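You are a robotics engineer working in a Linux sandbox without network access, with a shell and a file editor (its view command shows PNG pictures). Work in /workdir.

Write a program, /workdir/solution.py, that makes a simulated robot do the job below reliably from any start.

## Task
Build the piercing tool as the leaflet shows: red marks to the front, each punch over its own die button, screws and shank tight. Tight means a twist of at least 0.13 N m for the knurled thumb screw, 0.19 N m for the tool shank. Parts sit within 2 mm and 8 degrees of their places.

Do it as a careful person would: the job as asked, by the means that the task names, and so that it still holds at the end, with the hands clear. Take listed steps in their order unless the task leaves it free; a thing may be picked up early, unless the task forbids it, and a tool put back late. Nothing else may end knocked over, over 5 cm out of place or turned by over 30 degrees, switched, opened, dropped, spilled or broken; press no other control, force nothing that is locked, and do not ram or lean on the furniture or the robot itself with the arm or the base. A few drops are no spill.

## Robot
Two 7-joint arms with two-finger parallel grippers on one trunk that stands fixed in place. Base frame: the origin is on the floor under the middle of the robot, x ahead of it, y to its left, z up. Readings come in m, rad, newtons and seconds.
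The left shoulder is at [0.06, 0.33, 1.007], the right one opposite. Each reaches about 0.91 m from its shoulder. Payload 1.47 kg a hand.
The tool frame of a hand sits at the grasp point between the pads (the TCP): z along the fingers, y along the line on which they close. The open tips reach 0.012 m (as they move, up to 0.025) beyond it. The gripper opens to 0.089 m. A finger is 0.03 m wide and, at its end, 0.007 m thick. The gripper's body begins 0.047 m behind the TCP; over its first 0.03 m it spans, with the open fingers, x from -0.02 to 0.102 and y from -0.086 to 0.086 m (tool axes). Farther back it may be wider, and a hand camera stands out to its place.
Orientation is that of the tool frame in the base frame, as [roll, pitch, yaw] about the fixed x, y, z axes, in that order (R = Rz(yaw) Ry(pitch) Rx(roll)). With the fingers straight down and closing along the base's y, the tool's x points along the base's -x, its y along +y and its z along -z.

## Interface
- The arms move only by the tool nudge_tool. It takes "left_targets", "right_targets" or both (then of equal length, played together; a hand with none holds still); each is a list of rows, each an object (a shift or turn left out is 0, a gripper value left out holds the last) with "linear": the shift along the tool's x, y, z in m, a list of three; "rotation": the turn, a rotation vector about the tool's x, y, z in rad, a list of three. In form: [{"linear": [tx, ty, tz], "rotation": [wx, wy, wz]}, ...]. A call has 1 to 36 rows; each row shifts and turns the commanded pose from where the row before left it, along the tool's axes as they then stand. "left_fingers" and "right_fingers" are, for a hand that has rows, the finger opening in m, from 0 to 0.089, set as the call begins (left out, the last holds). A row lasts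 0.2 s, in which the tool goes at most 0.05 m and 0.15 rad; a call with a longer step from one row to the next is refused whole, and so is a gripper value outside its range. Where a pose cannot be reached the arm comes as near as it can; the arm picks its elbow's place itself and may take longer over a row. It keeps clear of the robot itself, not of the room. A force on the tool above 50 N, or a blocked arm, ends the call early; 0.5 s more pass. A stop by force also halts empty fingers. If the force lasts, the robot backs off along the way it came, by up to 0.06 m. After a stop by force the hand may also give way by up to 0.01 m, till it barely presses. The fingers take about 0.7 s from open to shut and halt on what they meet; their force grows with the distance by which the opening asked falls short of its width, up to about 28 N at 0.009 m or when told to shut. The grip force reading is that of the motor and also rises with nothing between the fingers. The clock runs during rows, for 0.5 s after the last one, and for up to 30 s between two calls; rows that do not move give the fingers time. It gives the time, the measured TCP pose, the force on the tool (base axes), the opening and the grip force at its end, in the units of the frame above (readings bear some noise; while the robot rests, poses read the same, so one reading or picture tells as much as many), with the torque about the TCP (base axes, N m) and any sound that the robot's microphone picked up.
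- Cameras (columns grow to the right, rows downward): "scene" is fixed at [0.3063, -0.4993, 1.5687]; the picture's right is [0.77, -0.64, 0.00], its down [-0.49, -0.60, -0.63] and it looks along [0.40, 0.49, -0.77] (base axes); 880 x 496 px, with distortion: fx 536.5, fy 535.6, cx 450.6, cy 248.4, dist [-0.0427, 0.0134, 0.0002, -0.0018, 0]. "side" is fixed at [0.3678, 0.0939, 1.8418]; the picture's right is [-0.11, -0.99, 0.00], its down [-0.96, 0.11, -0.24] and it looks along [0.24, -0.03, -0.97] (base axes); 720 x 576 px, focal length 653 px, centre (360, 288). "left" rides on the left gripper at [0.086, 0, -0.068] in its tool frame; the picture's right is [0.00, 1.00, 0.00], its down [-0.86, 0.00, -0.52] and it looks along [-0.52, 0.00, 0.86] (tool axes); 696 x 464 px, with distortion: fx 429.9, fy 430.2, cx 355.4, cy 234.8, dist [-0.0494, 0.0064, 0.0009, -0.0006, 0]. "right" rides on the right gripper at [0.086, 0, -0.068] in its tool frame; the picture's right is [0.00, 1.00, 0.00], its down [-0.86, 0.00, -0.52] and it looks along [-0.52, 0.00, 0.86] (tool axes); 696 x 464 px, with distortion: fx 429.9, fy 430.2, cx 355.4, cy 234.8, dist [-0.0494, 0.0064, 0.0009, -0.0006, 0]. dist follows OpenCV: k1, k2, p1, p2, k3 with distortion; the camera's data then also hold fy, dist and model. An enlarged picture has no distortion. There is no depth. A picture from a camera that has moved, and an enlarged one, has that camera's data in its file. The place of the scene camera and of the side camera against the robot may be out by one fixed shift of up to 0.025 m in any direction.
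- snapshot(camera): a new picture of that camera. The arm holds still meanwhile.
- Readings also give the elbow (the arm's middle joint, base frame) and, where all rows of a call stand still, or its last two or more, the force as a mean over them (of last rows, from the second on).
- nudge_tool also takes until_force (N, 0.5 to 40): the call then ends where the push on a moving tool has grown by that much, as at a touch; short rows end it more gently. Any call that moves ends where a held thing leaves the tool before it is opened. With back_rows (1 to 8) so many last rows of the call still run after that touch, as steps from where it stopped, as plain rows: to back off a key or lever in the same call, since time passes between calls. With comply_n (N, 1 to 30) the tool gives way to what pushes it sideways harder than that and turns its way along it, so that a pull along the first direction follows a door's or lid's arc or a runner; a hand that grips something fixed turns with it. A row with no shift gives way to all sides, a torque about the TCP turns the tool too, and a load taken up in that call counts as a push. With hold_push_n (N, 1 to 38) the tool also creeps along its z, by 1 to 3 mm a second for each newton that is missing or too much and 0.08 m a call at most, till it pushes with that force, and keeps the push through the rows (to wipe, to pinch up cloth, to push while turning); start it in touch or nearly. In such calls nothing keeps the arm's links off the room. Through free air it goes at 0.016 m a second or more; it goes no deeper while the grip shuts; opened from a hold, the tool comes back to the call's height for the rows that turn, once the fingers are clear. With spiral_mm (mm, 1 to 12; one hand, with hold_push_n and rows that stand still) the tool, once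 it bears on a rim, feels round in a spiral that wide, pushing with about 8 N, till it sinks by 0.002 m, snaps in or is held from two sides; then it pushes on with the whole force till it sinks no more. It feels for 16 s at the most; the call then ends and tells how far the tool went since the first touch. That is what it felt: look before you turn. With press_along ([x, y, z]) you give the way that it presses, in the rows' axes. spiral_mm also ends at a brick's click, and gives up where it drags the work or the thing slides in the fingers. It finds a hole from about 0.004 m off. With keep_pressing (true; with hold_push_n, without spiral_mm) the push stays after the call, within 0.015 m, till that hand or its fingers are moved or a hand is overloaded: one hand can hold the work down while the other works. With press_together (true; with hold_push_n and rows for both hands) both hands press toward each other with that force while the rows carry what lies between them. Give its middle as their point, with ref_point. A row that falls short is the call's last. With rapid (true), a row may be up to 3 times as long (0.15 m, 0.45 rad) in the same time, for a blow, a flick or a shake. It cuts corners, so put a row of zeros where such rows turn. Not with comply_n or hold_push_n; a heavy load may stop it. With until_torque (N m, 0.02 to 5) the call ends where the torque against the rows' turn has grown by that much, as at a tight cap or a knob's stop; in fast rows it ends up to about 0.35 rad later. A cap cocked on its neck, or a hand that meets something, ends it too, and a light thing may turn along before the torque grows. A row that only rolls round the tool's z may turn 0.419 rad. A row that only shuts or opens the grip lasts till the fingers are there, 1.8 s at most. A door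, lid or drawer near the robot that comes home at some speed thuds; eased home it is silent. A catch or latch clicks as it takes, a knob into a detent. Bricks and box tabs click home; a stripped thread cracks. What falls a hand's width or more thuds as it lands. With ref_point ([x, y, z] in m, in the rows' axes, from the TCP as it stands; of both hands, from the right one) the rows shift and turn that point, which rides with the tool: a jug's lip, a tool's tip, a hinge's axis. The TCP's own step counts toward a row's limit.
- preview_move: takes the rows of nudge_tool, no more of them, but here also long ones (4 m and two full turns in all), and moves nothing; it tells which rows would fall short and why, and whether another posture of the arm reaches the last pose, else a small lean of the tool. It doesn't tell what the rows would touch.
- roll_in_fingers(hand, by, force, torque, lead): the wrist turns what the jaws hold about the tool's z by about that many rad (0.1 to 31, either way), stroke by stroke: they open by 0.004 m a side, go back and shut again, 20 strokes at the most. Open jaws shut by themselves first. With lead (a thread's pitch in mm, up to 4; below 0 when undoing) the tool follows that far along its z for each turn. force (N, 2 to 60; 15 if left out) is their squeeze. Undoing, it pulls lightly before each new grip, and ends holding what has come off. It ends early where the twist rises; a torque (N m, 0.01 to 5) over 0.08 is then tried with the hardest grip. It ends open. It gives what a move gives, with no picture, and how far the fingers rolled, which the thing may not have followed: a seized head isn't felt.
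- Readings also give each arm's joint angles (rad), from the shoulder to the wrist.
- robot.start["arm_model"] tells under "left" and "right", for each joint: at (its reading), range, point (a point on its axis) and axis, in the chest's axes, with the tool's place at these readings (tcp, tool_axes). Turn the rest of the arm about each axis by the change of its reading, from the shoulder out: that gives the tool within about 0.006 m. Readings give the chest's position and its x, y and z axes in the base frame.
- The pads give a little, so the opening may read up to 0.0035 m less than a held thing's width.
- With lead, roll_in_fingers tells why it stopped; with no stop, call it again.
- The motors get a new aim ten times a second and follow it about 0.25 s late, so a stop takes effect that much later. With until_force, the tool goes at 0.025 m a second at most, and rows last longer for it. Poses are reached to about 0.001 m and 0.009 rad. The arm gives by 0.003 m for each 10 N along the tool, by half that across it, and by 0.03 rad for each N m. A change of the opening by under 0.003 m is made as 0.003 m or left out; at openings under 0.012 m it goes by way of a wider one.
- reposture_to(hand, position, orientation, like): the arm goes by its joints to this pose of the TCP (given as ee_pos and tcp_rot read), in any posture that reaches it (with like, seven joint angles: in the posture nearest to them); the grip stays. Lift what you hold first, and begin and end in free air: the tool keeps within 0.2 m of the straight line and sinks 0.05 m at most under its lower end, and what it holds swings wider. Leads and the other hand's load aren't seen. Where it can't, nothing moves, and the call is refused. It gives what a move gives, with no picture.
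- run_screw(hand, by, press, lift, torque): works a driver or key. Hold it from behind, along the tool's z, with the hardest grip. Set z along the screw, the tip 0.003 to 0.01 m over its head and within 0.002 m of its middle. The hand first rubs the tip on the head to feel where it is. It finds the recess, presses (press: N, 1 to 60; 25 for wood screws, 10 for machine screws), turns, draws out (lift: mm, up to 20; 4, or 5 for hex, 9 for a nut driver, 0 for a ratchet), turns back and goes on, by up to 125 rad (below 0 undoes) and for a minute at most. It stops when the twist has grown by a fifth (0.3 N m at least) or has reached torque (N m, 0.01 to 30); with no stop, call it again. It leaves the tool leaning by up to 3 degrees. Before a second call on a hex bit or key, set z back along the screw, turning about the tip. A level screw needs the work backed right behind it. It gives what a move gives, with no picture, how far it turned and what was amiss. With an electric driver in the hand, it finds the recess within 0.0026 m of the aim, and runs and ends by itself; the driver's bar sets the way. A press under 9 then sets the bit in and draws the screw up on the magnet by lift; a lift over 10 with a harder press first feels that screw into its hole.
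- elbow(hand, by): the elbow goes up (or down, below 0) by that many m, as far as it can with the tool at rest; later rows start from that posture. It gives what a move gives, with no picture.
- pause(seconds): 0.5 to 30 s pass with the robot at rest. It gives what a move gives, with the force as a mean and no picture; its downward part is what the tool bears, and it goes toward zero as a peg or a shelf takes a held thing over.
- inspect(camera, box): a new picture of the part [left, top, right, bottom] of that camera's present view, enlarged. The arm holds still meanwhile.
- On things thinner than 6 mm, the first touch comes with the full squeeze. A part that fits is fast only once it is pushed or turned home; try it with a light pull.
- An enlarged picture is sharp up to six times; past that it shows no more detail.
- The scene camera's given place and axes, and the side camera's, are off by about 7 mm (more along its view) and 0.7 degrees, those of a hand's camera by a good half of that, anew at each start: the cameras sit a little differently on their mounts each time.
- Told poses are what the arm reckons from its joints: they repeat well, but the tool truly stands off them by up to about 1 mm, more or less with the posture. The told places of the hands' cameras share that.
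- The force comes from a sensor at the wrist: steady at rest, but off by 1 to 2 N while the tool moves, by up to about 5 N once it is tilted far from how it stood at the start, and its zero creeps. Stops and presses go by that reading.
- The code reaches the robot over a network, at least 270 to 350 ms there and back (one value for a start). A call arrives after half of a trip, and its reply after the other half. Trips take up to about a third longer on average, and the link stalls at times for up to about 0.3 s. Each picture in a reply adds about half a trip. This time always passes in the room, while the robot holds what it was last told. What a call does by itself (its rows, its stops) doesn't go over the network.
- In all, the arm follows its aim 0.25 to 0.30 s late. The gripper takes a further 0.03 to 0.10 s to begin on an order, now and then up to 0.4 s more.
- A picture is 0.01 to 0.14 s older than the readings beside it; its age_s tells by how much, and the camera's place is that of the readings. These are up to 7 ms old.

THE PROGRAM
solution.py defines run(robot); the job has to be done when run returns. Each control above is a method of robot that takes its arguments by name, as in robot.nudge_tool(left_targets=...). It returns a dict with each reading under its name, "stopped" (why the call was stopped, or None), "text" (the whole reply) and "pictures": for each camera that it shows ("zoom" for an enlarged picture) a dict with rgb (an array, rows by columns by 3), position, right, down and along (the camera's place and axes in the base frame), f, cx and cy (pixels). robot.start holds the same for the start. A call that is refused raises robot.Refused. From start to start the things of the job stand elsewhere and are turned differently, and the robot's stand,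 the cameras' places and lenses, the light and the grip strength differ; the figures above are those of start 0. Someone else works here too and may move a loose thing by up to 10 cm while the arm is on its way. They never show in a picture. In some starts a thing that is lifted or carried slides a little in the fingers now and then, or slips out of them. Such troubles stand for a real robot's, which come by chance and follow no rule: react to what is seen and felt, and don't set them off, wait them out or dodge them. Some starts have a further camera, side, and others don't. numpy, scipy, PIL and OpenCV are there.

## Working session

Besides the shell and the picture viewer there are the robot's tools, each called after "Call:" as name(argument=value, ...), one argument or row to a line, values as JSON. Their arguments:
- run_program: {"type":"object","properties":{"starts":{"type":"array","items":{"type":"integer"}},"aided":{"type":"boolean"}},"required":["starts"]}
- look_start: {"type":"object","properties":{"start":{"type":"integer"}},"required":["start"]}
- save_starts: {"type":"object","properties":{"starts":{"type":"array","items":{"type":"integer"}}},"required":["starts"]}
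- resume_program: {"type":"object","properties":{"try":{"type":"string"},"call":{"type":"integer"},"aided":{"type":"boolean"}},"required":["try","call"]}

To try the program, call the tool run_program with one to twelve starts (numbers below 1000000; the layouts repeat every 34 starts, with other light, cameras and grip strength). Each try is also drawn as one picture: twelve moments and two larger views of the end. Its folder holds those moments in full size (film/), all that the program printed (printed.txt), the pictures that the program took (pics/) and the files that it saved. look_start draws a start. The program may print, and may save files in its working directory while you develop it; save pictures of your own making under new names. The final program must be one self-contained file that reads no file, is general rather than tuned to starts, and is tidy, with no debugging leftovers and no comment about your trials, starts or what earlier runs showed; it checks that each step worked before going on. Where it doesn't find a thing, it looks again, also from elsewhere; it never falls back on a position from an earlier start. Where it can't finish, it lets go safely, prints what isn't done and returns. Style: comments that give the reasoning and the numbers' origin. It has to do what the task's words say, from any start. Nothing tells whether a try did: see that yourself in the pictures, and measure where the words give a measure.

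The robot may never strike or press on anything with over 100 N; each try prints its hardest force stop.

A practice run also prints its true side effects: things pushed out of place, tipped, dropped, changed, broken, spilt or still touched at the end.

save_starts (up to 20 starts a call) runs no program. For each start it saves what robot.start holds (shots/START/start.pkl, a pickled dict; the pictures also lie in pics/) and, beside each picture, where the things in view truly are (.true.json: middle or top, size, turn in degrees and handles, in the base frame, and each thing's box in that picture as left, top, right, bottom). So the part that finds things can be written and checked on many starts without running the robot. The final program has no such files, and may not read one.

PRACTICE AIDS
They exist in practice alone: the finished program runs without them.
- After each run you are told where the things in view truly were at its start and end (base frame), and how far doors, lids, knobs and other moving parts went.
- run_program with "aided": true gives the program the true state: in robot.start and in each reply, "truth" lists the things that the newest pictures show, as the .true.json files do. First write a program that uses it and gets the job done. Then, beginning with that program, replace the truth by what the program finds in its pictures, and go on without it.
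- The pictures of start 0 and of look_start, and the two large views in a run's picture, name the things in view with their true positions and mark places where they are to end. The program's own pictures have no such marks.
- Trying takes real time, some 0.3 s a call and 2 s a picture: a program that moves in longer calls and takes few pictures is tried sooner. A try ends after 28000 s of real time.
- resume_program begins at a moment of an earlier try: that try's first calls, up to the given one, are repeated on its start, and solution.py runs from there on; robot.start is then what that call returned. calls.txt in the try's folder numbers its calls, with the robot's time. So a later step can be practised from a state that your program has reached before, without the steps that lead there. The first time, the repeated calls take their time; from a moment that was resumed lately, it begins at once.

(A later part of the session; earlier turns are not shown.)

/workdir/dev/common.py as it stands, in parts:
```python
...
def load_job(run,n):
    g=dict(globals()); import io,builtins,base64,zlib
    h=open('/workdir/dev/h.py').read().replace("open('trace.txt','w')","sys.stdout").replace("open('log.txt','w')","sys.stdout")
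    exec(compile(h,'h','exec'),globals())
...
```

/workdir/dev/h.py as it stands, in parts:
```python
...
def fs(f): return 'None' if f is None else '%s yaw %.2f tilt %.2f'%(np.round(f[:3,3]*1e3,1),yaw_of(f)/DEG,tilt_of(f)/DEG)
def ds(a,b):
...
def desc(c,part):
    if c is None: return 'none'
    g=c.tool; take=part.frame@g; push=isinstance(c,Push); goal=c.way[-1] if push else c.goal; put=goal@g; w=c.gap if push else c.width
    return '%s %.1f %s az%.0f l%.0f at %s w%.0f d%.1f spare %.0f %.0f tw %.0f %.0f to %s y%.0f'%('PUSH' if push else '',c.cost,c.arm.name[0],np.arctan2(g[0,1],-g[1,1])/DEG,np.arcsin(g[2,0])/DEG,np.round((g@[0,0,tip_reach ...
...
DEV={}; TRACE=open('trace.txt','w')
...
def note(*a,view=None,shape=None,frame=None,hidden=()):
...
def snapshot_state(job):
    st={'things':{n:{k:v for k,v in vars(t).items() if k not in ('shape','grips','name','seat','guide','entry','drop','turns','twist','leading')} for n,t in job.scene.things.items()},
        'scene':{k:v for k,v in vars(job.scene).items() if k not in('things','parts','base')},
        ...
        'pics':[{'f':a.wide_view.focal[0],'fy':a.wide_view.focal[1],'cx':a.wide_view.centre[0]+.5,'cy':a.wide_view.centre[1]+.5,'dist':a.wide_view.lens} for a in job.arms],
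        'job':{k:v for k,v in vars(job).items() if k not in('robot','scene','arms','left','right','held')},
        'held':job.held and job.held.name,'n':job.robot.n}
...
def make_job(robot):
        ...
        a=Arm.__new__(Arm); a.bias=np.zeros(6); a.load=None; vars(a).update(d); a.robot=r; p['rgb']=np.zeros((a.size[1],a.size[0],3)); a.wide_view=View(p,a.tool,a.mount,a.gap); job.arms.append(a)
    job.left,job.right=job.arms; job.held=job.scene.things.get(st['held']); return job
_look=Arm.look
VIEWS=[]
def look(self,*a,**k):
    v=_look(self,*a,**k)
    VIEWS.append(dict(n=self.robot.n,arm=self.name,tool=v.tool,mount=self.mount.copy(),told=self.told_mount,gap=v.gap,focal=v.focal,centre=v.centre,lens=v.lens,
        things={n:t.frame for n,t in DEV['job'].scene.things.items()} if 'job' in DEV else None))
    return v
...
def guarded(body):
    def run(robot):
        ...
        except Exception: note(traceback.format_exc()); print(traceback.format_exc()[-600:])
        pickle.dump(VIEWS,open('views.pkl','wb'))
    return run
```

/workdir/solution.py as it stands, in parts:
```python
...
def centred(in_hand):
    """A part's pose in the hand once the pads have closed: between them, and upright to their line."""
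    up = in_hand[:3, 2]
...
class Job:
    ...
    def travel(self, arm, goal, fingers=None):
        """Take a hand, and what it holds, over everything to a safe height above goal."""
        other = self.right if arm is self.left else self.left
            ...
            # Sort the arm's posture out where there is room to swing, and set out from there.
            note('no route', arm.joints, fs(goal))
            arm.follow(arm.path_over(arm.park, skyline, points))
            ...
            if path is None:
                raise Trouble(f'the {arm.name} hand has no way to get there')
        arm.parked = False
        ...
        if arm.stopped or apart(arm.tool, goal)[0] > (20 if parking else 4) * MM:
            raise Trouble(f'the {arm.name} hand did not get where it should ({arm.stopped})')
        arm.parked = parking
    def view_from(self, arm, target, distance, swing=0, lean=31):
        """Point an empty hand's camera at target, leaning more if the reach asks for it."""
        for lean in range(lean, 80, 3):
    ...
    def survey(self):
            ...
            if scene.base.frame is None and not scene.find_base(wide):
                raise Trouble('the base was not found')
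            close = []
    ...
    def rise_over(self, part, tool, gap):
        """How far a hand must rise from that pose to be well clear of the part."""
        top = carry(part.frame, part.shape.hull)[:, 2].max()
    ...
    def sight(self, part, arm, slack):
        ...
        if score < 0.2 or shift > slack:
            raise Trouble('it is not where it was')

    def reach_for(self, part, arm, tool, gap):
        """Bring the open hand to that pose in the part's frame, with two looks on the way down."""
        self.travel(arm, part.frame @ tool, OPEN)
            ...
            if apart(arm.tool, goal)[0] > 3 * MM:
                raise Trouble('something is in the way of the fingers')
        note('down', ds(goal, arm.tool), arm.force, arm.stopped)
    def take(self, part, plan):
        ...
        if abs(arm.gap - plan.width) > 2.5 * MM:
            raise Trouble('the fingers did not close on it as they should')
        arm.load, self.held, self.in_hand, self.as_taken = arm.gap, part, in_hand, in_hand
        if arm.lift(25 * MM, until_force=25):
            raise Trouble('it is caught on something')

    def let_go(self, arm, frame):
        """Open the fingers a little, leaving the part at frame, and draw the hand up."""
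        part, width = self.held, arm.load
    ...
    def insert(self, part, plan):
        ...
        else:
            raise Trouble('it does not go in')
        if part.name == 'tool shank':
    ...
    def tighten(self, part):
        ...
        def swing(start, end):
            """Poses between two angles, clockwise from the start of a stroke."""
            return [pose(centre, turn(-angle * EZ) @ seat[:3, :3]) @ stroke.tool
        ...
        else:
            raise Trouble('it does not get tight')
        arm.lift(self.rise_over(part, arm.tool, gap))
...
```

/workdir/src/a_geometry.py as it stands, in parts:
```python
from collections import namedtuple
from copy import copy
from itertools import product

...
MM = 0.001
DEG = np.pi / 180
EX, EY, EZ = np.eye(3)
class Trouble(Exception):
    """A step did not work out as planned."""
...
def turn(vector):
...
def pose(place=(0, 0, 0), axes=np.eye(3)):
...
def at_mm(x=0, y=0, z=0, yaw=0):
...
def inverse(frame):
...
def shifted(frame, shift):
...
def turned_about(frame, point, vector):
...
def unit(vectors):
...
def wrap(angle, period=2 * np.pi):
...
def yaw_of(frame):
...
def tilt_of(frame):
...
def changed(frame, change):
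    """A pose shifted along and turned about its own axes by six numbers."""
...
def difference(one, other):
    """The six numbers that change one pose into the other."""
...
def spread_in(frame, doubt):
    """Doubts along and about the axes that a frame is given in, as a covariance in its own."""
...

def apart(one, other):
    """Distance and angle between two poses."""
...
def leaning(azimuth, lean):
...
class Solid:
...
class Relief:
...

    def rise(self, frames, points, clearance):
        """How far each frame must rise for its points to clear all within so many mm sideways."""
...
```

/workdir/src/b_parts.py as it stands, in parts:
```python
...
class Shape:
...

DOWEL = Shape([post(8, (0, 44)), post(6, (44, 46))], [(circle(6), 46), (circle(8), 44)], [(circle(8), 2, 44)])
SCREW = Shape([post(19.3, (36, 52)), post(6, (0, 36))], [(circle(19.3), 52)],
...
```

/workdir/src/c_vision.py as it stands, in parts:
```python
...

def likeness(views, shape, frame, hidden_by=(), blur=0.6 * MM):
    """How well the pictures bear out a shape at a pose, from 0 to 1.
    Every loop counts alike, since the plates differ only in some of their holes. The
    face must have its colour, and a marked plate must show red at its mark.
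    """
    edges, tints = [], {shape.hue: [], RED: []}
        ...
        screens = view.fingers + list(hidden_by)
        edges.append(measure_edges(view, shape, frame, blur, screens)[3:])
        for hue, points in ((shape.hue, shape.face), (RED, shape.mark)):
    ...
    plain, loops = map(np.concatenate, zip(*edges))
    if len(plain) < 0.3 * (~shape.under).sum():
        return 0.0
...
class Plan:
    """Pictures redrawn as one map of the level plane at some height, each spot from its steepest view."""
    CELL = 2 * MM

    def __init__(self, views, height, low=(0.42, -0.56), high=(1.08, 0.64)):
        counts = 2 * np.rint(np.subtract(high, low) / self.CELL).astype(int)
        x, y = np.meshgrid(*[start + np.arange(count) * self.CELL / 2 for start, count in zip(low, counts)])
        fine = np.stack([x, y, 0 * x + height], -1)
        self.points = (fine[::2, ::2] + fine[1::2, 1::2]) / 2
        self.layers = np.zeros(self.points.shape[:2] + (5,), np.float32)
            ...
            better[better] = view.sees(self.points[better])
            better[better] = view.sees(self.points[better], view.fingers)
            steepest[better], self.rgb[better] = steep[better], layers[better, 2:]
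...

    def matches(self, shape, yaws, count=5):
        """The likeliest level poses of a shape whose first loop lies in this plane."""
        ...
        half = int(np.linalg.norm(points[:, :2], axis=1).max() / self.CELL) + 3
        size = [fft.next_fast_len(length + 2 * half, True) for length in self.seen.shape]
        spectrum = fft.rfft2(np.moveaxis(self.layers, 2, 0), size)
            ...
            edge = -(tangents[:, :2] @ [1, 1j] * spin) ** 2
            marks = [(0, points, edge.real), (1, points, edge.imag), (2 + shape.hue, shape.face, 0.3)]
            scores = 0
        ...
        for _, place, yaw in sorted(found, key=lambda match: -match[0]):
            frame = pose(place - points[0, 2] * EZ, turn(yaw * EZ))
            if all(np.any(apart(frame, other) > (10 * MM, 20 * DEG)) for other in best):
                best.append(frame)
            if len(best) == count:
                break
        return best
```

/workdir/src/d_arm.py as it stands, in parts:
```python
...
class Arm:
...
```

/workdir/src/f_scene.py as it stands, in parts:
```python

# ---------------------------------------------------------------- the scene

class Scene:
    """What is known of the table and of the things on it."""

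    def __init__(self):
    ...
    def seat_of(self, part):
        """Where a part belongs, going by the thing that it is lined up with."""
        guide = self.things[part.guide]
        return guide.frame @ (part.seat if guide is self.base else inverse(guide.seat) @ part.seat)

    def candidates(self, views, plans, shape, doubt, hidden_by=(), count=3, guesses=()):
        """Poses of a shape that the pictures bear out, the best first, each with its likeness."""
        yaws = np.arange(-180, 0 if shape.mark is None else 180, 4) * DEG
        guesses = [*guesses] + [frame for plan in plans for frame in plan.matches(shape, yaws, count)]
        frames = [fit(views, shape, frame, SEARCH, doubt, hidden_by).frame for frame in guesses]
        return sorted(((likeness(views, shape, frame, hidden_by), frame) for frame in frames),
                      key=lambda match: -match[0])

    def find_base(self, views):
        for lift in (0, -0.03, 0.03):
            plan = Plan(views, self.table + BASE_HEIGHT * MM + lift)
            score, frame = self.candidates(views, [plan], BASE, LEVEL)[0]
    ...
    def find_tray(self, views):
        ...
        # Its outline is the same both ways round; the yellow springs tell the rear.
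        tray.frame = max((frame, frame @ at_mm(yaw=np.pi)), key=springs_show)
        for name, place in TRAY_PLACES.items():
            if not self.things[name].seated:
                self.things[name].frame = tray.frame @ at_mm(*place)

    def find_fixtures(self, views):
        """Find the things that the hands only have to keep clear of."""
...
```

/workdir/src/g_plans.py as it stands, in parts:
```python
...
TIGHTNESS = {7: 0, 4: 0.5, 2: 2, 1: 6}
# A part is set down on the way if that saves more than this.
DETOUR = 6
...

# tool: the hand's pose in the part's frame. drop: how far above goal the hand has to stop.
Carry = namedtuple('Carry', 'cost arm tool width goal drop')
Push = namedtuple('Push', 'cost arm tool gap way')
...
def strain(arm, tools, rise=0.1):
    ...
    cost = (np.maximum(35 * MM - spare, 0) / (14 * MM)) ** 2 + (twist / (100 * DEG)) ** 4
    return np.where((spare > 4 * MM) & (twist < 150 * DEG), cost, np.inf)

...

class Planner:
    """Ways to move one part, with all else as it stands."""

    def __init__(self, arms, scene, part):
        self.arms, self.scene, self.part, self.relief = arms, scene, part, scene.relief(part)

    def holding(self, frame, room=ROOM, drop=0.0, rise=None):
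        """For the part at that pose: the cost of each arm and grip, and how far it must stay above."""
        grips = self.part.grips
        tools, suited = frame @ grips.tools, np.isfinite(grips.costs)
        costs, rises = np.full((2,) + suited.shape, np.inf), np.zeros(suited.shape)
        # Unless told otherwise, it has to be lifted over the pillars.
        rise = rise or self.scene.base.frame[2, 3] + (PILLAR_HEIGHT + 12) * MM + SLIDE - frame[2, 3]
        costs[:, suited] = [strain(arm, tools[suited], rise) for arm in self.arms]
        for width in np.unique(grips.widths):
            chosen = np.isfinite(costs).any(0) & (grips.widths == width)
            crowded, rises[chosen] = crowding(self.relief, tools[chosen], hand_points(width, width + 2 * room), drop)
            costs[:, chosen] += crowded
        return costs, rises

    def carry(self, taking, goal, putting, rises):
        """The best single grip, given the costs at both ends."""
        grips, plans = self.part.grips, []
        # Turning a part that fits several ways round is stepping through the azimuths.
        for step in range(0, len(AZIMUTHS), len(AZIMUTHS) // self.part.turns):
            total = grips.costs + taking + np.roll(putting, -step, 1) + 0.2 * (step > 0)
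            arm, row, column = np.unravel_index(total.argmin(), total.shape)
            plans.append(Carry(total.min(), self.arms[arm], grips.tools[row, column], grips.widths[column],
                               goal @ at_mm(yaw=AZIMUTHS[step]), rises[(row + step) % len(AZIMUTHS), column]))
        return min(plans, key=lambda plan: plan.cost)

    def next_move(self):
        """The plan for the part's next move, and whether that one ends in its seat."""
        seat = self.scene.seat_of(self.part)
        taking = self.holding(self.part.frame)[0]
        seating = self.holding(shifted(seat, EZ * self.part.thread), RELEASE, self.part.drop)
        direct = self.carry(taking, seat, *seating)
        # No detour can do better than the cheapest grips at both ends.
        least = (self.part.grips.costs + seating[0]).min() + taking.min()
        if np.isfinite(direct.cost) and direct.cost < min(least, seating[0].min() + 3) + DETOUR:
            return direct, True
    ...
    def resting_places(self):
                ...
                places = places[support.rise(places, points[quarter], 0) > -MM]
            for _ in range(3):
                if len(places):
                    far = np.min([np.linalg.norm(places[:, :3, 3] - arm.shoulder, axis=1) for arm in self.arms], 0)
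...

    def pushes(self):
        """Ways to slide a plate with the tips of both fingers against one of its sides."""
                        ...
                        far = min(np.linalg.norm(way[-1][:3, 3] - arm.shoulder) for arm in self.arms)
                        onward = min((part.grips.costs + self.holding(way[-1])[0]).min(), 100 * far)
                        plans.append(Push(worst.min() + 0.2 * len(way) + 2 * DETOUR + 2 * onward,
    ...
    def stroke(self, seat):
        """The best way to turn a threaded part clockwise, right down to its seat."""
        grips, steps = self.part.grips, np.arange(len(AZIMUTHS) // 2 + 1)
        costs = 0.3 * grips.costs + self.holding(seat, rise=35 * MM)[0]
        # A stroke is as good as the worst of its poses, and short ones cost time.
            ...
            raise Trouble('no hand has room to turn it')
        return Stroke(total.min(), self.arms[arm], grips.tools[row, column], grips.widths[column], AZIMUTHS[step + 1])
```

```bash
cd /workdir; cp -r src /workdir/dev/src_027; python3 - <<'E'
p='src/b_parts.py'; s=open(p).read()
s=s.replace("""DOWEL = Shape([post(8, (0, 44)), post(6, (44, 46))], [(circle(6), 46), (circle(8), 44)], [(circle(8), 2, 44)])""",
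"""DOWEL = Shape([post(8, (0, 45)), post(6, (45, 47))], [(circle(6), 47), (circle(8), 45)], [(circle(8), 2, 45)])""")
open(p,'w').write(s)

p='src/a_geometry.py'; s=open(p).read()
s=s.replace('''def apart(one, other):''','''def spread_about(frame, point, doubt):
    """The same for doubts about a point of the frame's own."""
    return spread_in(shifted(frame, -carry(frame, point)), doubt)


def apart(one, other):''')
s=s.replace('''    def rise(self, frames, points, clearance):''','''    def ground(self, x, y):
        """The height at these places of what is broad enough to bear a small part."""
        broad = cv2.morphologyEx(self.widened[0], cv2.MORPH_OPEN, np.ones((21, 21)))
        cells = [((value - start) / MM).astype(np.float32) for value, start in zip((x, y), self.CORNER)]
        return cv2.remap(broad, cells[1], cells[0], cv2.INTER_NEAREST, borderMode=cv2.BORDER_REPLICATE)

    def rise(self, frames, points, clearance):''')
open(p,'w').write(s)

p='src/c_vision.py'; s=open(p).read()
s=s.replace("def likeness(views, shape, frame, hidden_by=(), blur=0.6 * MM):","def likeness(views, shape, frame, hidden_by=(), least=0.3):")
s=s.replace("face must have its colour, and a marked plate must show red at its mark.\n","face must have its colour, a marked plate must show red at its mark, and at least\n    that share of the edges must be in sight.\n")
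s=s.replace("measure_edges(view, shape, frame, blur, screens)[3:])","measure_edges(view, shape, frame, 0.6 * MM, screens)[3:])")
s=s.replace("if len(plain) < 0.3 * (~shape.under).sum():","if len(plain) < max(least * (~shape.under).sum(), 12):")
s=s.replace('''    """Pictures redrawn as one map of the level plane at some height, each spot from its steepest view."""
    CELL = 2 * MM

    def __init__(self, views, height, low=(0.42, -0.56), high=(1.08, 0.64)):
        counts = 2 * np.rint(np.subtract(high, low) / self.CELL).astype(int)
        x, y = np.meshgrid(*[start + np.arange(count) * self.CELL / 2 for start, count in zip(low, counts)])
        fine = np.stack([x, y, 0 * x + height], -1)
''','''    """Pictures redrawn as one map of the table, each spot from its steepest view.

    The map is true for what lies at one height, or that far above a relief.
    """
    CELL = 2 * MM

    def __init__(self, views, height, relief=None, hidden_by=()):
        x, y = np.meshgrid(np.arange(420, 1080) * MM, np.arange(-560, 640) * MM)
        fine = np.stack([x, y, height + (relief.ground(x, y) if relief else 0 * x)], -1)
''')
s=s.replace("better[better] = view.sees(self.points[better], view.fingers)","better[better] = view.sees(self.points[better], view.fingers + list(hidden_by))")
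a=s.index("    def matches(self"); b=s.index("        size = [fft")
s=s[:a]+'''    def matches(self, shape, yaws, count=5, posture=pose()):
        """The likeliest poses of a shape in some posture, whose outline lies at the map's height."""
        points, tangents, _ = shape.edges(carry(inverse(posture), 100 * EZ))
        points, tangents = carry(posture, points), tangents @ posture[:3, :3].T
        face = carry(posture, shape.face if posture[2, 2] > 0.9 else 0.3 * shape.middle + 0.7 * shape.skin)
        half = int(np.linalg.norm(points[:, :2], axis=1).max() / self.CELL) + 3
'''+s[b:]
s=s.replace("(2 + shape.hue, shape.face, 0.3)]","(2 + shape.hue, face, 0.3)]")
s=s.replace("            for _ in range(3):\n                _, score, _, cell","            for _ in range(max(3, count // 3)):\n                _, score, _, cell")
s=s.replace("""            frame = pose(place - points[0, 2] * EZ, turn(yaw * EZ))
            if all(np.any(apart(frame, other) > (10 * MM, 20 * DEG)) for other in best):
                best.append(frame)
            if len(best) == count:
                break
        return best""","""            frame = pose(place - np.median(points[:, 2]) * EZ, turn(yaw * EZ))
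            if all(np.any(apart(frame, other) > (10 * MM, 20 * DEG)) for other in best):
                best.append(frame)
            if len(best) == count:
                break
        return [frame @ posture for frame in best]""")
open(p,'w').write(s)
E
cat > src/e_grips.py <<'E'


# ---------------------------------------------------------------- grips
AZIMUTHS = np.arange(0, 360, 10) * DEG
ROUND = len(AZIMUTHS)
# tool: the hand's pose in the part's frame. costs: for that pose turned about the part's z to each azimuth.
Grip = namedtuple('Grip', 'tool width costs')
ANY_WAY = np.ones(ROUND, bool)
# With the pads on a plate's long sides; on a button's round side, or one of them flat on its flat.
ACROSS = np.abs(wrap(AZIMUTHS, np.pi)) < DEG
OFF_THE_FLAT = ACROSS | (np.abs(wrap(AZIMUTHS, np.pi)) > 45 * DEG)


def grips(width, top, depths, suits=ANY_WAY, leans=range(0, 55, 5), offsets=(0,), frame=pose()):
    """Ways to hold a part, with measures in mm and degrees.

    The base stands at the very end of an upright hand's reach, so the hand leans about
    the line on which the fingers close; a corner of the pads is then their lowest point.
    depths: of that corner below the top. suits: the azimuths that do. offsets: along x.
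    """
    result = []
    for lean, depth, offset in product(np.multiply(leans, DEG), depths, offsets):
        # The place on the pad's tip edge that has the middle of the contact over it.
        inward = np.clip(depth / (3 * abs(np.sin(lean)) + 1e-6), 4, 15)
        edge = np.array([np.copysign(15 - inward, -lean) * MM, 0, tip_reach(width * MM)])
        place, axes = np.array([offset, 0, top - depth + inward * abs(np.sin(lean))]) * MM, leaning(0., lean)
        # Deep, upright grips near the middle hold best.
        cost = 0.4 * (lean / (30 * DEG)) ** 2 + 3 * (1 - depth / max(depths)) + ((offset - offsets[0]) / 15) ** 2
        result.append(Grip(frame @ pose(place - axes @ edge, axes), width * MM, np.where(suits, cost, np.inf)))
    return result


def plate_grips(width, height, depths):
    return grips(width, height, depths, ACROSS, range(-20, 50, 5), sorted(range(-24, 25, 6), key=abs))


def side_grips(width, heights, depths, suits=ANY_WAY):
    """Ways to take a round part that lies on its side: at these heights along it, that far past its axis.

    To stand it up the hand turns by 90 degrees, from as far back as its camera allows
    to as far forward as its wrist does, or the other way.
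    """
    return [grip for way in (-1, 1) for grip in grips(
        width, 0, depths, suits, (-40, -35, -30, 0, 25, 50, 55, 60), np.multiply(heights, way),
        pose(axes=turn(-way * 90 * DEG * EY)))]


# ---------------------------------------------------------------- the job's parts

class Thing:
    """Something on the table; frame is None till it has been found."""

    def __init__(self, name, shape):
        self.name, self.shape, self.frame = name, shape, None

    @property
    def solids(self):
        return [] if self.frame is None else [solid.moved(self.frame) for solid in self.shape.solids]

    @property
    def middle(self):
        return carry(self.frame, self.shape.middle)


class Part(Thing):
    """A part of the tool, with measures in mm.

    seat: where on the base it is put. guide: the name of the thing that it is lined up
    with. entry: how far above the seat it first meets something. drop: how far above the
    seat it may be let go, to slide home. turns: in how many ways round it fits.
    thread: how far it is then screwed down, and twist: how tightly (N m).
    """

    def __init__(self, name, shape, grips, seat, guide, entry, drop, turns=1, side_grips=(), thread=0, twist=0):
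        super().__init__(name, shape)
        self.grips, self.side_grips, self.turns = grips, list(side_grips), turns
        self.seat, self.guide, self.twist = at_mm(*seat), guide, twist
        self.entry, self.drop, self.thread = entry * MM, drop * MM, thread * MM
        self.is_plate = name not in TRAY_PLACES
        self.on_tray, self.fallen, self.seated, self.done = not self.is_plate, False, False, False
        # The points that must be over their places when it goes in: its axis, or a plate's ends.
        self.leading = np.outer([-0.4, 0.4], EX) * np.ptp(shape.hull[:, 0]) * self.is_plate

    def posture(self, tilt=0, roll=0):
        """Its pose on level ground when it is rolled about its axis and tipped over, in degrees."""
        frame = pose(axes=turn(tilt * DEG * EY) @ turn(roll * DEG * EZ))
        lowest = carry(frame, self.shape.skin)[:, 2].min()
        return shifted(frame, -np.r_[carry(frame, self.shape.middle)[:2] * (tilt > 0), lowest])

    @property
    def stands(self):
        """Whether it can stand by itself, which a pin with a head cannot."""
        return self.shape.solids[0].distance(EZ * MM) < 0


def leaflet_steps():
    """The parts in the order of the leaflet's steps 2 to 12."""
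    sides = ('left', 'right')
    return [
        *[Part(f'{side} dowel pin', DOWEL, grips(8, 47, (22, 16)), (*at, -12), 'base', 12, 2, ROUND,
               side_grips(8, (30, 36, 42), [2.8])) for side, at in zip(sides, DOWEL_HOLES)],
        Part('packing plate', PACKING, plate_grips(56, 6, (10, 7.5, 5)), (0, 0, 0), 'base', 35, 6),
        Part('die plate', DIE, plate_grips(56, 13, (14, 11.5, 9)), (0, 0, 6), 'base', 29, 3),
        *[Part(f'{kind} die button', BUTTONS[kind], grips(17, 13, (7, 5.5), OFF_THE_FLAT), (x, 0, 6), 'die plate',
               13, 9, 1, side_grips(17, (6.5, 10.5, 14), (7.5, 5.5), OFF_THE_FLAT)) for kind, x in STATIONS.items()],
        Part('stripper plate', STRIPPER, plate_grips(56, 12, (11, 8.5)), (0, 0, 19), 'base', 16, 2),
        *[Part(f'{side} thumb screw', SCREW, grips(20, 52, (15, 12, 9)), (*at, 0), 'stripper plate', 31, 10, ROUND,
               side_grips(20, (44, 48), (8, 5)), thread=5, twist=0.13) for side, at in zip(sides, SCREW_HOLES)],
        *[Part(f'{side} die spring', SPRING, grips(26, 56, (32, 24)), (x, 0, 0), 'base', PILLAR_HEIGHT, 45, ROUND,
               side_grips(26, (34, 44), (11, 7))) for side, x in zip(sides, PILLARS)],
        Part('punch holder', HOLDER, plate_grips(46, 12, (13, 10)) + grips(10, 34, (20, 16)), (0, 0, 56), 'base', 44, 3),
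        *[Part(f'{kind} punch', PUNCHES[kind], grips(16, 52, (12, 9, 6.5)), (x, 0, 24), 'punch holder', 44, 20, turns,
               side_grips(16, (48, 51), (6.5, 4.5))) for (kind, x), turns in zip(STATIONS.items(), (ROUND, 4, 2, 1))],
        Part('backing plate', BACKING, plate_grips(36, 8, (12, 9, 7)), (0, 0, 76), 'base', 24, 2, 2),
        Part('tool shank', SHANK, grips(25, 42, (30, 22)), (0, 0, 90), 'base', 5, 0, ROUND,
             side_grips(25, (24, 32), (11, 7)), thread=6, twist=0.19)]
E
python3 - <<'E'
p='/workdir/src/f_scene.py'; s=open(p).read()
s=s.replace('''# ---------------------------------------------------------------- the scene
''','''# ---------------------------------------------------------------- the scene
# Where a part is to be put: as in Part, and with no guide for a bare spot.
Place = namedtuple('Place', 'frame guide entry drop')

''')
s=s.replace('''        guide = self.things[part.guide]
        return guide.frame @ (part.seat if guide is self.base else inverse(guide.seat) @ part.seat)
''','''        guide = self.things[part.guide]
        frame = guide.frame @ (part.seat if guide is self.base else inverse(guide.seat) @ part.seat)
        return Place(frame, guide, part.entry, part.drop)

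    def tray_place(self, part):
        tray, place = self.things['tray'], TRAY_PLACES[part.name]
        return Place(tray.frame @ at_mm(*place), tray, -place[2] * MM, -place[2] * MM / 2)

    def is_seated(self, part):
        """Whether a part's frame is at its seat, or down the thread from there, as nearly as pictures can tell."""
        step = difference(self.seat_of(part).frame, part.frame)
        return (np.hypot(*step[:2]) < 2 * MM and -part.thread - 3 * MM < step[2] < 2.5 * MM
                and tilt_of(part.frame) < 4 * DEG and abs(wrap(step[5], 2 * np.pi / part.turns)) < 8 * DEG)
''')
s=s.replace('''        tray.frame = max((frame, frame @ at_mm(yaw=np.pi)), key=springs_show)
        for name, place in TRAY_PLACES.items():
            if not self.things[name].seated:
                self.things[name].frame = tray.frame @ at_mm(*place)
''','''        tray.frame = max((frame, frame @ at_mm(yaw=np.pi)),
                         key=springs_show if tray.frame is None else lambda way: -apart(way, tray.frame)[1])
        for part in self.parts:
            if part.on_tray:
                part.frame = self.tray_place(part).frame
''')
s+='''
    def expected(self, part):
        """Poses that a part may well have: where it was, in its seat or stuck on the way in, or on the tray."""
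        seat = self.seat_of(part)
        frames = [shifted(seat.frame, EZ * height) for height in np.arange(-part.thread, seat.entry, 5 * MM)]
        if not part.is_plate and self.things['tray'].frame is not None:
            frames.append(self.tray_place(part).frame)
        return frames + [part.frame] * (part.frame is not None)

    def rate(self, views, part, guesses, blurs):
        """Fit a part from each guess. Returns scores and poses, the best first.

        What floats, or is sunk in other things, scores less, unless the part is expected there.
        """
        relief, hidden, expected = self.relief(part), self.solids(part), np.array(self.expected(part))
        doubt = (0.01,) * 3 + (0.2,) * 3 if part.is_plate else (5 * MM, 5 * MM, 1.5 * MM, 0.05, 0.05, 0.2)
        rated = []
        for guess in guesses:
            frame = fit(views, part.shape, guess, blurs, spread_about(guess, part.shape.middle, doubt), hidden).frame
            amiss = abs(relief.rise(frame, part.shape.skin, 0))
            if tilt_of(frame) < 15 * DEG and np.linalg.norm(expected[:, :3, 3] - frame[:3, 3], axis=1).min() < 4 * MM:
                amiss = 0
            rated.append((likeness(views, part.shape, frame, hidden) - np.clip(50 * amiss - 0.15, 0, 0.35), frame))
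        return sorted(rated, key=lambda match: -match[0])

    def suspects(self, view, part):
        """Where one wide picture suggests that a moved or fallen part may be, the likeliest first."""
        guesses = self.expected(part)
        if part.is_plate:
            # On the table, on rails, on the base or across the pins.
            for height in (13, 27, 40, 60):
                guesses += Plan([view], self.table + height * MM).matches(part.shape, np.arange(0, 360, 4) * DEG)
        else:
            relief, hidden = self.relief(part), self.solids(part)
            for tilt in (90, 0 if part.stands else 180):
                posture = part.posture(tilt)
                height = carry(posture, part.shape.middle)[2] * (1 if tilt == 90 else 2)
                plan = Plan([view], height, relief, hidden)
                guesses += plan.matches(part.shape, np.arange(0, 360, 7.5 if tilt else 90) * DEG, 30, posture)
        return self.rate([view], part, guesses, SEARCH)
'''
open(p,'w').write(s)

p='/workdir/src/g_plans.py'; s=open(p).read()
s=s.replace('''# tool: the hand's pose in the part's frame. drop: how far above goal the hand has to stop.
Carry = namedtuple('Carry', 'cost arm tool width goal drop')''','''# tool: the hand's pose in the part's frame. drop: how far above the place the hand has to stop.
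Carry = namedtuple('Carry', 'cost arm tool width place drop')''')
s=s.replace('''    return np.where((spare > 4 * MM) & (twist < 150 * DEG), cost, np.inf)''','''    return np.where((spare > 4 * MM) & (twist < 158 * DEG) & (tools[..., 2, 2] < -0.4), cost, np.inf)''')
a=s.index("class Planner:"); b=s.index("    def pushes(self):")
s=s[:a]+'''class Planner:
    """Ways to move one part, with all else as it stands.

    Costs come as arrays by arm, azimuth and grip. held: the grip that a hand has on it now.
    """

    def __init__(self, arms, scene, part, held=None):
        self.arms, self.scene, self.part, self.relief = arms, scene, part, scene.relief(part)
        self.held, self.upright = held, tilt_of(part.frame) < 30 * DEG
        tools, widths, costs = zip(*part.grips + part.side_grips * (not self.upright) + [held] * bool(held))
        self.tools = pose(axes=turn(np.outer(AZIMUTHS, EZ)))[:, None] @ np.array(tools)
        self.widths, self.costs = np.array(widths), np.transpose(costs)
        # Turning a part that fits several ways round is stepping through the azimuths. A profile
        # is kept the way round that it came, as long as that is known.
        price = 4 if 1 < part.turns < ROUND and not (part.is_plate or part.fallen) else 0.2
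        self.steps = {step: price * (step > 0) for step in range(0, ROUND, ROUND // part.turns)}

    def holding(self, frame, room=ROOM, drop=0.0, rise=None):
        """For the part at that pose: the costs, and how far it must stay above."""
        tools, suited = frame @ self.tools, np.isfinite(self.costs)
        costs, rises = np.full((2,) + suited.shape, np.inf), np.zeros(suited.shape)
        # Unless told otherwise, it has to be lifted over the pillars.
        rise = rise or self.scene.base.frame[2, 3] + (PILLAR_HEIGHT + 12) * MM + SLIDE - frame[2, 3]
        costs[:, suited] = [strain(arm, tools[suited], rise) for arm in self.arms]
        for width in np.unique(self.widths):
            chosen = np.isfinite(costs).any(0) & (self.widths == width)
            crowded, rises[chosen] = crowding(self.relief, tools[chosen], hand_points(width, width + 2 * room), drop)
            costs[:, chosen] += crowded
        return costs, rises

    def any_turn(self, putting):
        return np.min([np.roll(putting, -step, 1) + price for step, price in self.steps.items()], 0)

    def carry(self, taking, place, putting, rises):
        """The best single grip, given the costs at both ends."""
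        plans = []
        for step, price in self.steps.items():
            total = self.costs + taking + np.roll(putting, -step, 1) + price
            arm, row, column = np.unravel_index(total.argmin(), total.shape)
            turned = place._replace(frame=place.frame @ at_mm(yaw=AZIMUTHS[step]))
            plans.append(Carry(total.min(), self.arms[arm], self.tools[row, column], self.widths[column],
                               turned, rises[(row + step) % ROUND, column]))
        return min(plans, key=lambda plan: plan.cost)

    def next_move(self, regrip=False):
        """The plan for the part's next move. regrip: the grip that it is held by will not do for the seat."""
        seat = self.scene.seat_of(self.part)
        seating, rises = self.holding(seat.frame, RELEASE, seat.drop)
        if self.held:
            taking = np.full(seating.shape, np.inf)
            taking[[bool(arm.load) for arm in self.arms], 0, -1] = 0
            seating[..., -1] += np.inf if regrip else 0
        else:
            taking = self.holding(self.part.frame)[0]
        plans = [self.carry(taking, seat, seating, rises)]
        # No detour can do better than the cheapest grips at both ends.
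        if plans[0].cost < min((self.costs + seating).min() + taking.min(), seating.min() + 3) + DETOUR:
            return plans[0]
        if np.isfinite(taking).any():
            stops = [(place, *self.holding(place.frame, ROOM, place.drop)) for place in self.resting_places()]
            # What is still to come after each stop, by way of one more stop at the most.
            onward = self.any_turn(seating)
            for _ in range(2):
                rest = [DETOUR + np.where(rises > 0, np.inf, self.costs + costs + onward).min()
                        for _, costs, rises in stops]
                onward = np.min([onward] + [self.any_turn(stop[1]) + cost for stop, cost in zip(stops, rest)], 0)
            plans += [self.carry(taking, place, costs + min(cost, 100 if self.held else np.inf), rises)
                      for (place, costs, rises), cost in zip(stops, rest)]
        if self.part.is_plate and (cheapest(plans) is None or taking.min() > DETOUR) and not self.held:
            plans += self.pushes()
        if cheapest(plans) is None:
            raise Trouble('no hand can get at it')
        return cheapest(plans)

    def resting_places(self):
        """Places to leave the part for a new grip: upright, or on its side if it has fallen."""
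        part = self.part
        if part.stands:
            # A squat part stays upright after a short drop.
            drop = 7 * MM if part.shape.middle[2] < 7 * MM and not self.upright else 0
            yield from self.free_spots(pose(), np.arange(0, 360 / part.turns, 15 if part.is_plate else 30), drop)
        else:
            yield self.scene.tray_place(part)
        if not self.upright and not part.is_plate:
            roll = np.arctan2(part.frame[2, 1], -part.frame[2, 0]) / DEG * (abs(part.frame[2, 2]) < 0.7)
            yield from self.free_spots(part.posture(90, roll), range(0, 360, 30), 4 * MM)

    def free_spots(self, posture, yaws, drop):
        """Free, level places near the robot, on the table or for a plate on rails: a few for each yaw."""
        scene, part = self.scene, self.part
        supports = [scene.things['rack'], scene.things['stand']] * part.is_plate
        support = Relief([solid for thing in supports for solid in thing.solids], scene.table)
        others = scene.relief(part, *supports)
        points = np.unique(carry(posture, part.shape.skin) * [1, 1, 0], axis=0)
        # The table's front edge is 0.225 m before the base's middle, and a fence closes it on the left.
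        # A part that can roll is left well inside.
        front, left = scene.base.frame[0, 3] - (0.215 if part.is_plate else 0.16), 0.52
        spots = np.array(list(product(np.arange(front, front + 0.2, 0.01), np.arange(-0.4, left, 0.01), [0])))
        for yaw in np.multiply(yaws, DEG):
            places = pose(spots, turn(yaw * EZ))
            corners = spots[:, None] + carry(at_mm(yaw=yaw) @ posture, part.shape.hull)
            places = places[(corners[..., 0].min(1) > front) & (corners[..., 1].max(1) < left)]
            places = places[others.rise(places, points, 12 if part.is_plate else 35) < scene.table + MM]
            # It lies firmly if each of its outer quarters is borne at the same height.
            places[:, 2, 3] = support.rise(places, points, 4)
            for signs in product((-1, 1), repeat=2):
                quarter = (points[:, :2] * signs > 0.3 * points[:, :2].max(0)).all(1)
                places = places[support.rise(places, points[quarter], 0) > -MM] if part.is_plate else places
            for _ in range(3):
                if len(places):
                    far = np.min([np.linalg.norm(places[:, :3, 3] - arm.shoulder, axis=1) for arm in self.arms], 0)
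                    place = places[(far + 0.15 * np.abs(places[:, 1, 3] - part.frame[1, 3])).argmin()]
                    places = places[np.linalg.norm(places[:, :3, 3] - place[:3, 3], axis=1) > 0.06]
                    yield Place(place @ posture, None, 0.0, drop)

'''+s[b:]
s=s.replace("(part.grips.costs + self.holding(way[-1])[0])","(self.costs + self.holding(way[-1])[0])")
s=s.replace('''        grips, steps = self.part.grips, np.arange(len(AZIMUTHS) // 2 + 1)
        costs = 0.3 * grips.costs +''','''        steps = np.arange(ROUND // 2 + 1)
        costs = 0.5 * self.costs +''').replace("grips.tools[row, column], grips.widths[column], AZIMUTHS[step + 1])","self.tools[row, column], self.widths[column], AZIMUTHS[step + 1])")
open(p,'w').write(s)
E
cat > src/h_job.py <<'E'


# ---------------------------------------------------------------- the job
# Spots (x, and y toward the arm's own side) from whose pictures each arm maps its part of the table.
MAP_SPOTS = {'left': [(0.64, 0.38), (0.82, 0.38), (0.84, 0.10), (0.63, 0.10)],
             'right': [(0.64, 0.24), (0.82, 0.20), (0.72, 0.02)]}


def centred(in_hand, shape):
    """A part's pose in the hand once the pads have closed: between them, and upright to their line."""
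    up, middle = in_hand[:3, 2], carry(in_hand, shape.middle)
    in_hand = turned_about(in_hand, middle, np.cross(up, unit(up * [1, 0, 1])))
    return shifted(in_hand, -EY * in_hand[1, 3])


class Job:
    def __init__(self, robot):
        self.robot, self.scene = robot, Scene()
        self.arms = self.left, self.right = Arm(robot, 'left'), Arm(robot, 'right')
        # arm: the one at work. held: the part that it holds, and in_hand: that part's pose in its tool frame.
        self.arm, self.held, self.in_hand = self.right, None, None
        # How much has gone wrong with the present part.
        self.troubles = 0

    # ---- getting about

    def hand_and_load(self, *gaps, slide=0.0):
        points = [hand_points(*gaps)]
        if self.held:
            points += [carry(self.in_hand, self.held.shape.skin - EZ * share * slide) for share in (0, 1)]
        return np.vstack(points)

    def travel(self, arm, goal, fingers=None):
        """Take a hand, and what it holds, over everything to a safe height above goal."""
        other = self.right if arm is self.left else self.left
        parking = goal is arm.park
        if not other.parked and not parking:
            self.travel(other, other.park)
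        # There is room under a load for it to slide down in the fingers.
        points = self.hand_and_load(arm.gap, fingers or arm.gap, slide=SLIDE)
        skyline, self.arm = self.scene.skyline(self.held), arm
        goal = shifted(goal, EZ * max(0, skyline.rise(goal, points, 12) + 12 * MM))
        path = arm.route(goal, skyline, points)
        if path is None:
            # Sort the arm's posture out where there is room to swing, and set out from there.
            note('no route', arm.joints, fs(goal))
            arm.follow(arm.path_over(arm.park, skyline, points))
            arm.straighten(arm.park)
            path = arm.route(goal, skyline, points)
            if path is None:
                raise Trouble(f'the {arm.name} hand has no way to get there')
        arm.parked = False
        # A small error in the aim's turn grows with the way, so a second move may be needed.
        if not arm.follow(path, fingers=fingers) and apart(arm.tool, goal)[0] > (20 if parking else 2) * MM:
            arm.move(goal)
        if arm.stopped or apart(arm.tool, goal)[0] > (20 if parking else 4) * MM:
            raise Trouble(f'the {arm.name} hand did not get where it should ({arm.stopped})')
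        arm.parked = parking

    def withdraw(self, arm, clear_of):
        """Draw an empty hand up along its pads, that far, and on till it is above everything."""
        up = EZ - arm.tool[2, 1] * arm.tool[:3, 1]
        clear = shifted(arm.aim, up * clear_of)
        high = shifted(clear, EZ * max(0, self.scene.skyline().rise(clear, hand_points(OPEN), 12) + 5 * MM))
        arm.follow(arm.path(arm.aim, clear, 0.5) + arm.path(clear, high) + [high])

    def view_from(self, arm, target, distance, swing=0, lean=31):
        """Point an empty hand's camera at target, leaning more if the reach asks for it."""
        for lean in range(lean, 80, 3):
            goal = arm.viewpoint(target, distance, swing * DEG, lean * DEG)
            if arm.spare_reach(goal) > 20 * MM:
                break
        self.travel(arm, goal, OPEN)

    # ---- taking stock

    def overlook(self, arm, x, y):
        target = np.array([x, y, self.scene.table])
        self.view_from(arm, target, 0.38, -arm.bearing(target) / DEG, 38 if x > 0.75 else 31)
        return arm.look()

    def survey(self):
        """Map the table with both hand cameras, and find out on the way just how these are mounted."""
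        scene, views = self.scene, []
        for arm in (self.right, self.left):
            arm.straighten(arm.park)
            arm.parked = True
        for arm in self.arms:
            wide = [self.overlook(arm, x, y * arm.side) for x, y in MAP_SPOTS[arm.name]]
            further = [(0.72, 0), (0.72, 0.2), (0.72, -0.15)]
            while scene.base.frame is None and not scene.find_base(wide):
                if not further:
                    raise Trouble('the base was not found')
                wide.append(self.overlook(arm, *further.pop(0)))
            close = []
            for x, y, swing, lean in ((60, 0, 35, 31), (0, 25, 0, 55), (-60, 0, -30, 31), (0, -35, 0, 12)):
                target = carry(scene.base.frame, np.array([x * arm.side, y, 0]) * MM)
                self.view_from(arm, target, 0.27, swing * arm.side, lean)
                close.append(arm.look())
            arm.trim(wide + close)
            scene.base.frame = calibrate(close + wide[-1:], scene.base.frame)
            views += wide
        scene.table = scene.base.frame[2, 3] - BASE_HEIGHT * MM
        scene.find_plates(views, [part for part in scene.parts if part.is_plate])
        scene.find_tray(views)
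        scene.find_fixtures(views)

    def find(self, part):
        """Look for a part: first where it was last known to be, then farther and farther from there."""
        scene = self.scene
        last = (scene.base if part.frame is None else part).middle[:2]
        spots = [np.array([x, y * arm.side]) for arm in self.arms for x, y in MAP_SPOTS[arm.name] + [(0.6, 0.45)]]
        for spot in [last] + sorted(spots, key=lambda spot: np.linalg.norm(spot - last)):
            arm = min(self.arms, key=lambda arm: np.linalg.norm(spot - arm.shoulder[:2]) - 0.04 * (arm is self.arm))
            self.view_from(arm, np.r_[spot, scene.table], 0.33)
            view = arm.look()
            note('wide', spot, view=view)
            if part.on_tray:
                scene.find_tray([view])
            suspects, closer = scene.suspects(view, part), []
            while suspects and suspects[0][0] > 0.3 and len(closer) < 6:
                here = carry(suspects[0][1], part.shape.middle)
                near = [np.linalg.norm(carry(frame, part.shape.middle) - here) < 15 * MM for _, frame in suspects]
                zoom = arm.look(carry(suspects[0][1], part.shape.hull), 20 * MM)
                closer.append(scene.rate([zoom], part, [match[1] for match in compress(suspects, near)], SEARCH[2:])[0])
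                note('suspect', round(suspects[0][0], 2), round(closer[-1][0], 2), fs(closer[-1][1]), view=zoom, shape=part.shape, frame=closer[-1][1], hidden=scene.solids(part))
                suspects = list(compress(suspects, np.logical_not(near)))
            for score, frame in sorted(closer, key=lambda match: -match[0])[:2]:
                if score > 0.45 and self.make_sure(part, frame):
                    return
        part.frame = None
        raise Trouble('it was not found')

    def make_sure(self, part, frame):
        """Look at a suspect closely from two sides, and tell which way up and round it lies."""
        scene, middle, views = self.scene, carry(frame, part.shape.middle), []
        arm = min(self.arms, key=lambda arm: np.linalg.norm(middle - arm.shoulder) - 0.04 * (arm is self.arm))
        for swing, lean in ((-45, 52), (45, 52), (0, 25)):
            self.view_from(arm, middle, 0.25 if part.is_plate else 0.2, swing, lean)
            views.append(arm.look(carry(frame, part.shape.hull), 15 * MM))
        guesses = [frame]
        if not part.is_plate:
            guesses = [turned_about(frame, middle, flip * frame[:3, 0]) @ at_mm(yaw=roll * DEG)
                       for flip in (0, np.pi) for roll in np.arange(0, 360 / part.turns, 15)]
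        score, frame = scene.rate(views, part, guesses, SEARCH[2:] + (0.2,))[0]
        for view in views: note('sure', round(score, 2), fs(frame), view=view, shape=part.shape, frame=frame, hidden=scene.solids(part))
        if score < 0.45:
            return False
        if not part.is_plate:
            # Its height is better known from what it rests on.
            rise = scene.relief(part).rise(frame, part.shape.skin, 0)
            frame = shifted(frame, EZ * rise * (abs(rise) < 2.5 * MM))
        part.fallen |= tilt_of(frame) > 30 * DEG
        if part.on_tray and part.frame is not None and apart(frame, part.frame)[0] > 4 * MM:
            part.on_tray = False
        part.frame = frame
        return True

    # ---- taking a part

    def rise_over(self, part, tool, gap):
        """How far a hand must rise from that pose to be well clear of the part."""
        top = carry(part.frame, part.shape.hull)[:, 2].max()
        return max(top - carry(tool, hand_points(gap))[:, 2].min(), 0) + 12 * MM

    def sight(self, part, arm, slack):
        """Measure a part that should be where it was last seen, to within slack."""
        hidden = self.scene.solids(part)
        view = arm.look(carry(part.frame, part.shape.hull), 12 * MM)
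        doubt = (3 * MM,) * 3 + (2 * DEG,) * 3 if part.is_plate else (
            3 * MM, 3 * MM, 0.7 * MM, 0.3 * DEG, 0.3 * DEG, 2 * DEG)
        doubt = spread_about(part.frame, part.shape.middle, doubt)
        frame = fit([view], part.shape, part.frame, SEARCH[2:] + (0.2,), doubt, hidden).frame
        score = likeness([view], part.shape, frame, hidden, 0.1)
        note('seen', ds(part.frame, frame), round(score, 2), view=view, shape=part.shape, frame=frame, hidden=hidden)
        # A part in plain view scores 0.7 to 0.9. After a search it is known to be there, however it is lit.
        if score < (0.25 if self.troubles else 0.45) or apart(part.frame, frame)[0] > slack:
            raise Trouble('it is not where it was')
        part.frame = frame

    def reach_for(self, part, arm, tool, gap):
        """Bring the open hand to that pose in the part's frame, with two looks on the way down."""
        self.travel(arm, part.frame @ tool, OPEN)
        self.sight(part, arm, 8 * MM)
        # The pads keep their distance from a tilted part if they come down in their own plane.
        goal = part.frame @ tool
        up = EZ - goal[2, 1] * goal[:3, 1]
        rise = up / up[2] * self.rise_over(part, goal, gap)
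        arm.set_fingers(gap)
        arm.move(shifted(goal, rise), 0.6)
        self.sight(part, arm, 5 * MM)
        goal = part.frame @ tool
        near = shifted(goal, 0.8 * rise)
        if arm.follow([near] + arm.path(near, goal) + [goal], until_force=8) and apart(arm.tool, goal)[0] > 3 * MM:
            raise Trouble('something is in the way of the fingers')
        note('down', ds(goal, arm.tool), arm.force, arm.stopped and arm.stopped[:20])

    def take(self, part, plan):
        arm = plan.arm
        self.reach_for(part, arm, plan.tool, plan.width + 2 * ROOM)
        in_hand = centred(inverse(arm.tool) @ part.frame, part.shape)
        arm.set_fingers(0)
        note('shut', arm.force, arm.gap)
        if abs(arm.gap - plan.width) > 2.5 * MM:
            raise Trouble('the fingers did not close on it as they should')
        arm.load, self.held, self.in_hand, part.on_tray = arm.gap, part, in_hand, False
        if arm.lift(25 * MM, until_force=25):
            raise Trouble('it is caught on something')

    def let_go(self, arm, frame):
        """Open the fingers a little, leaving the part at frame, and draw the hand up."""
        part, width = self.held, arm.load
        arm.load, self.held, part.frame = None, None, frame
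        # Openings under 12 mm would go by way of a wider one.
        arm.set_fingers(max(width + 2 * RELEASE, 13 * MM))
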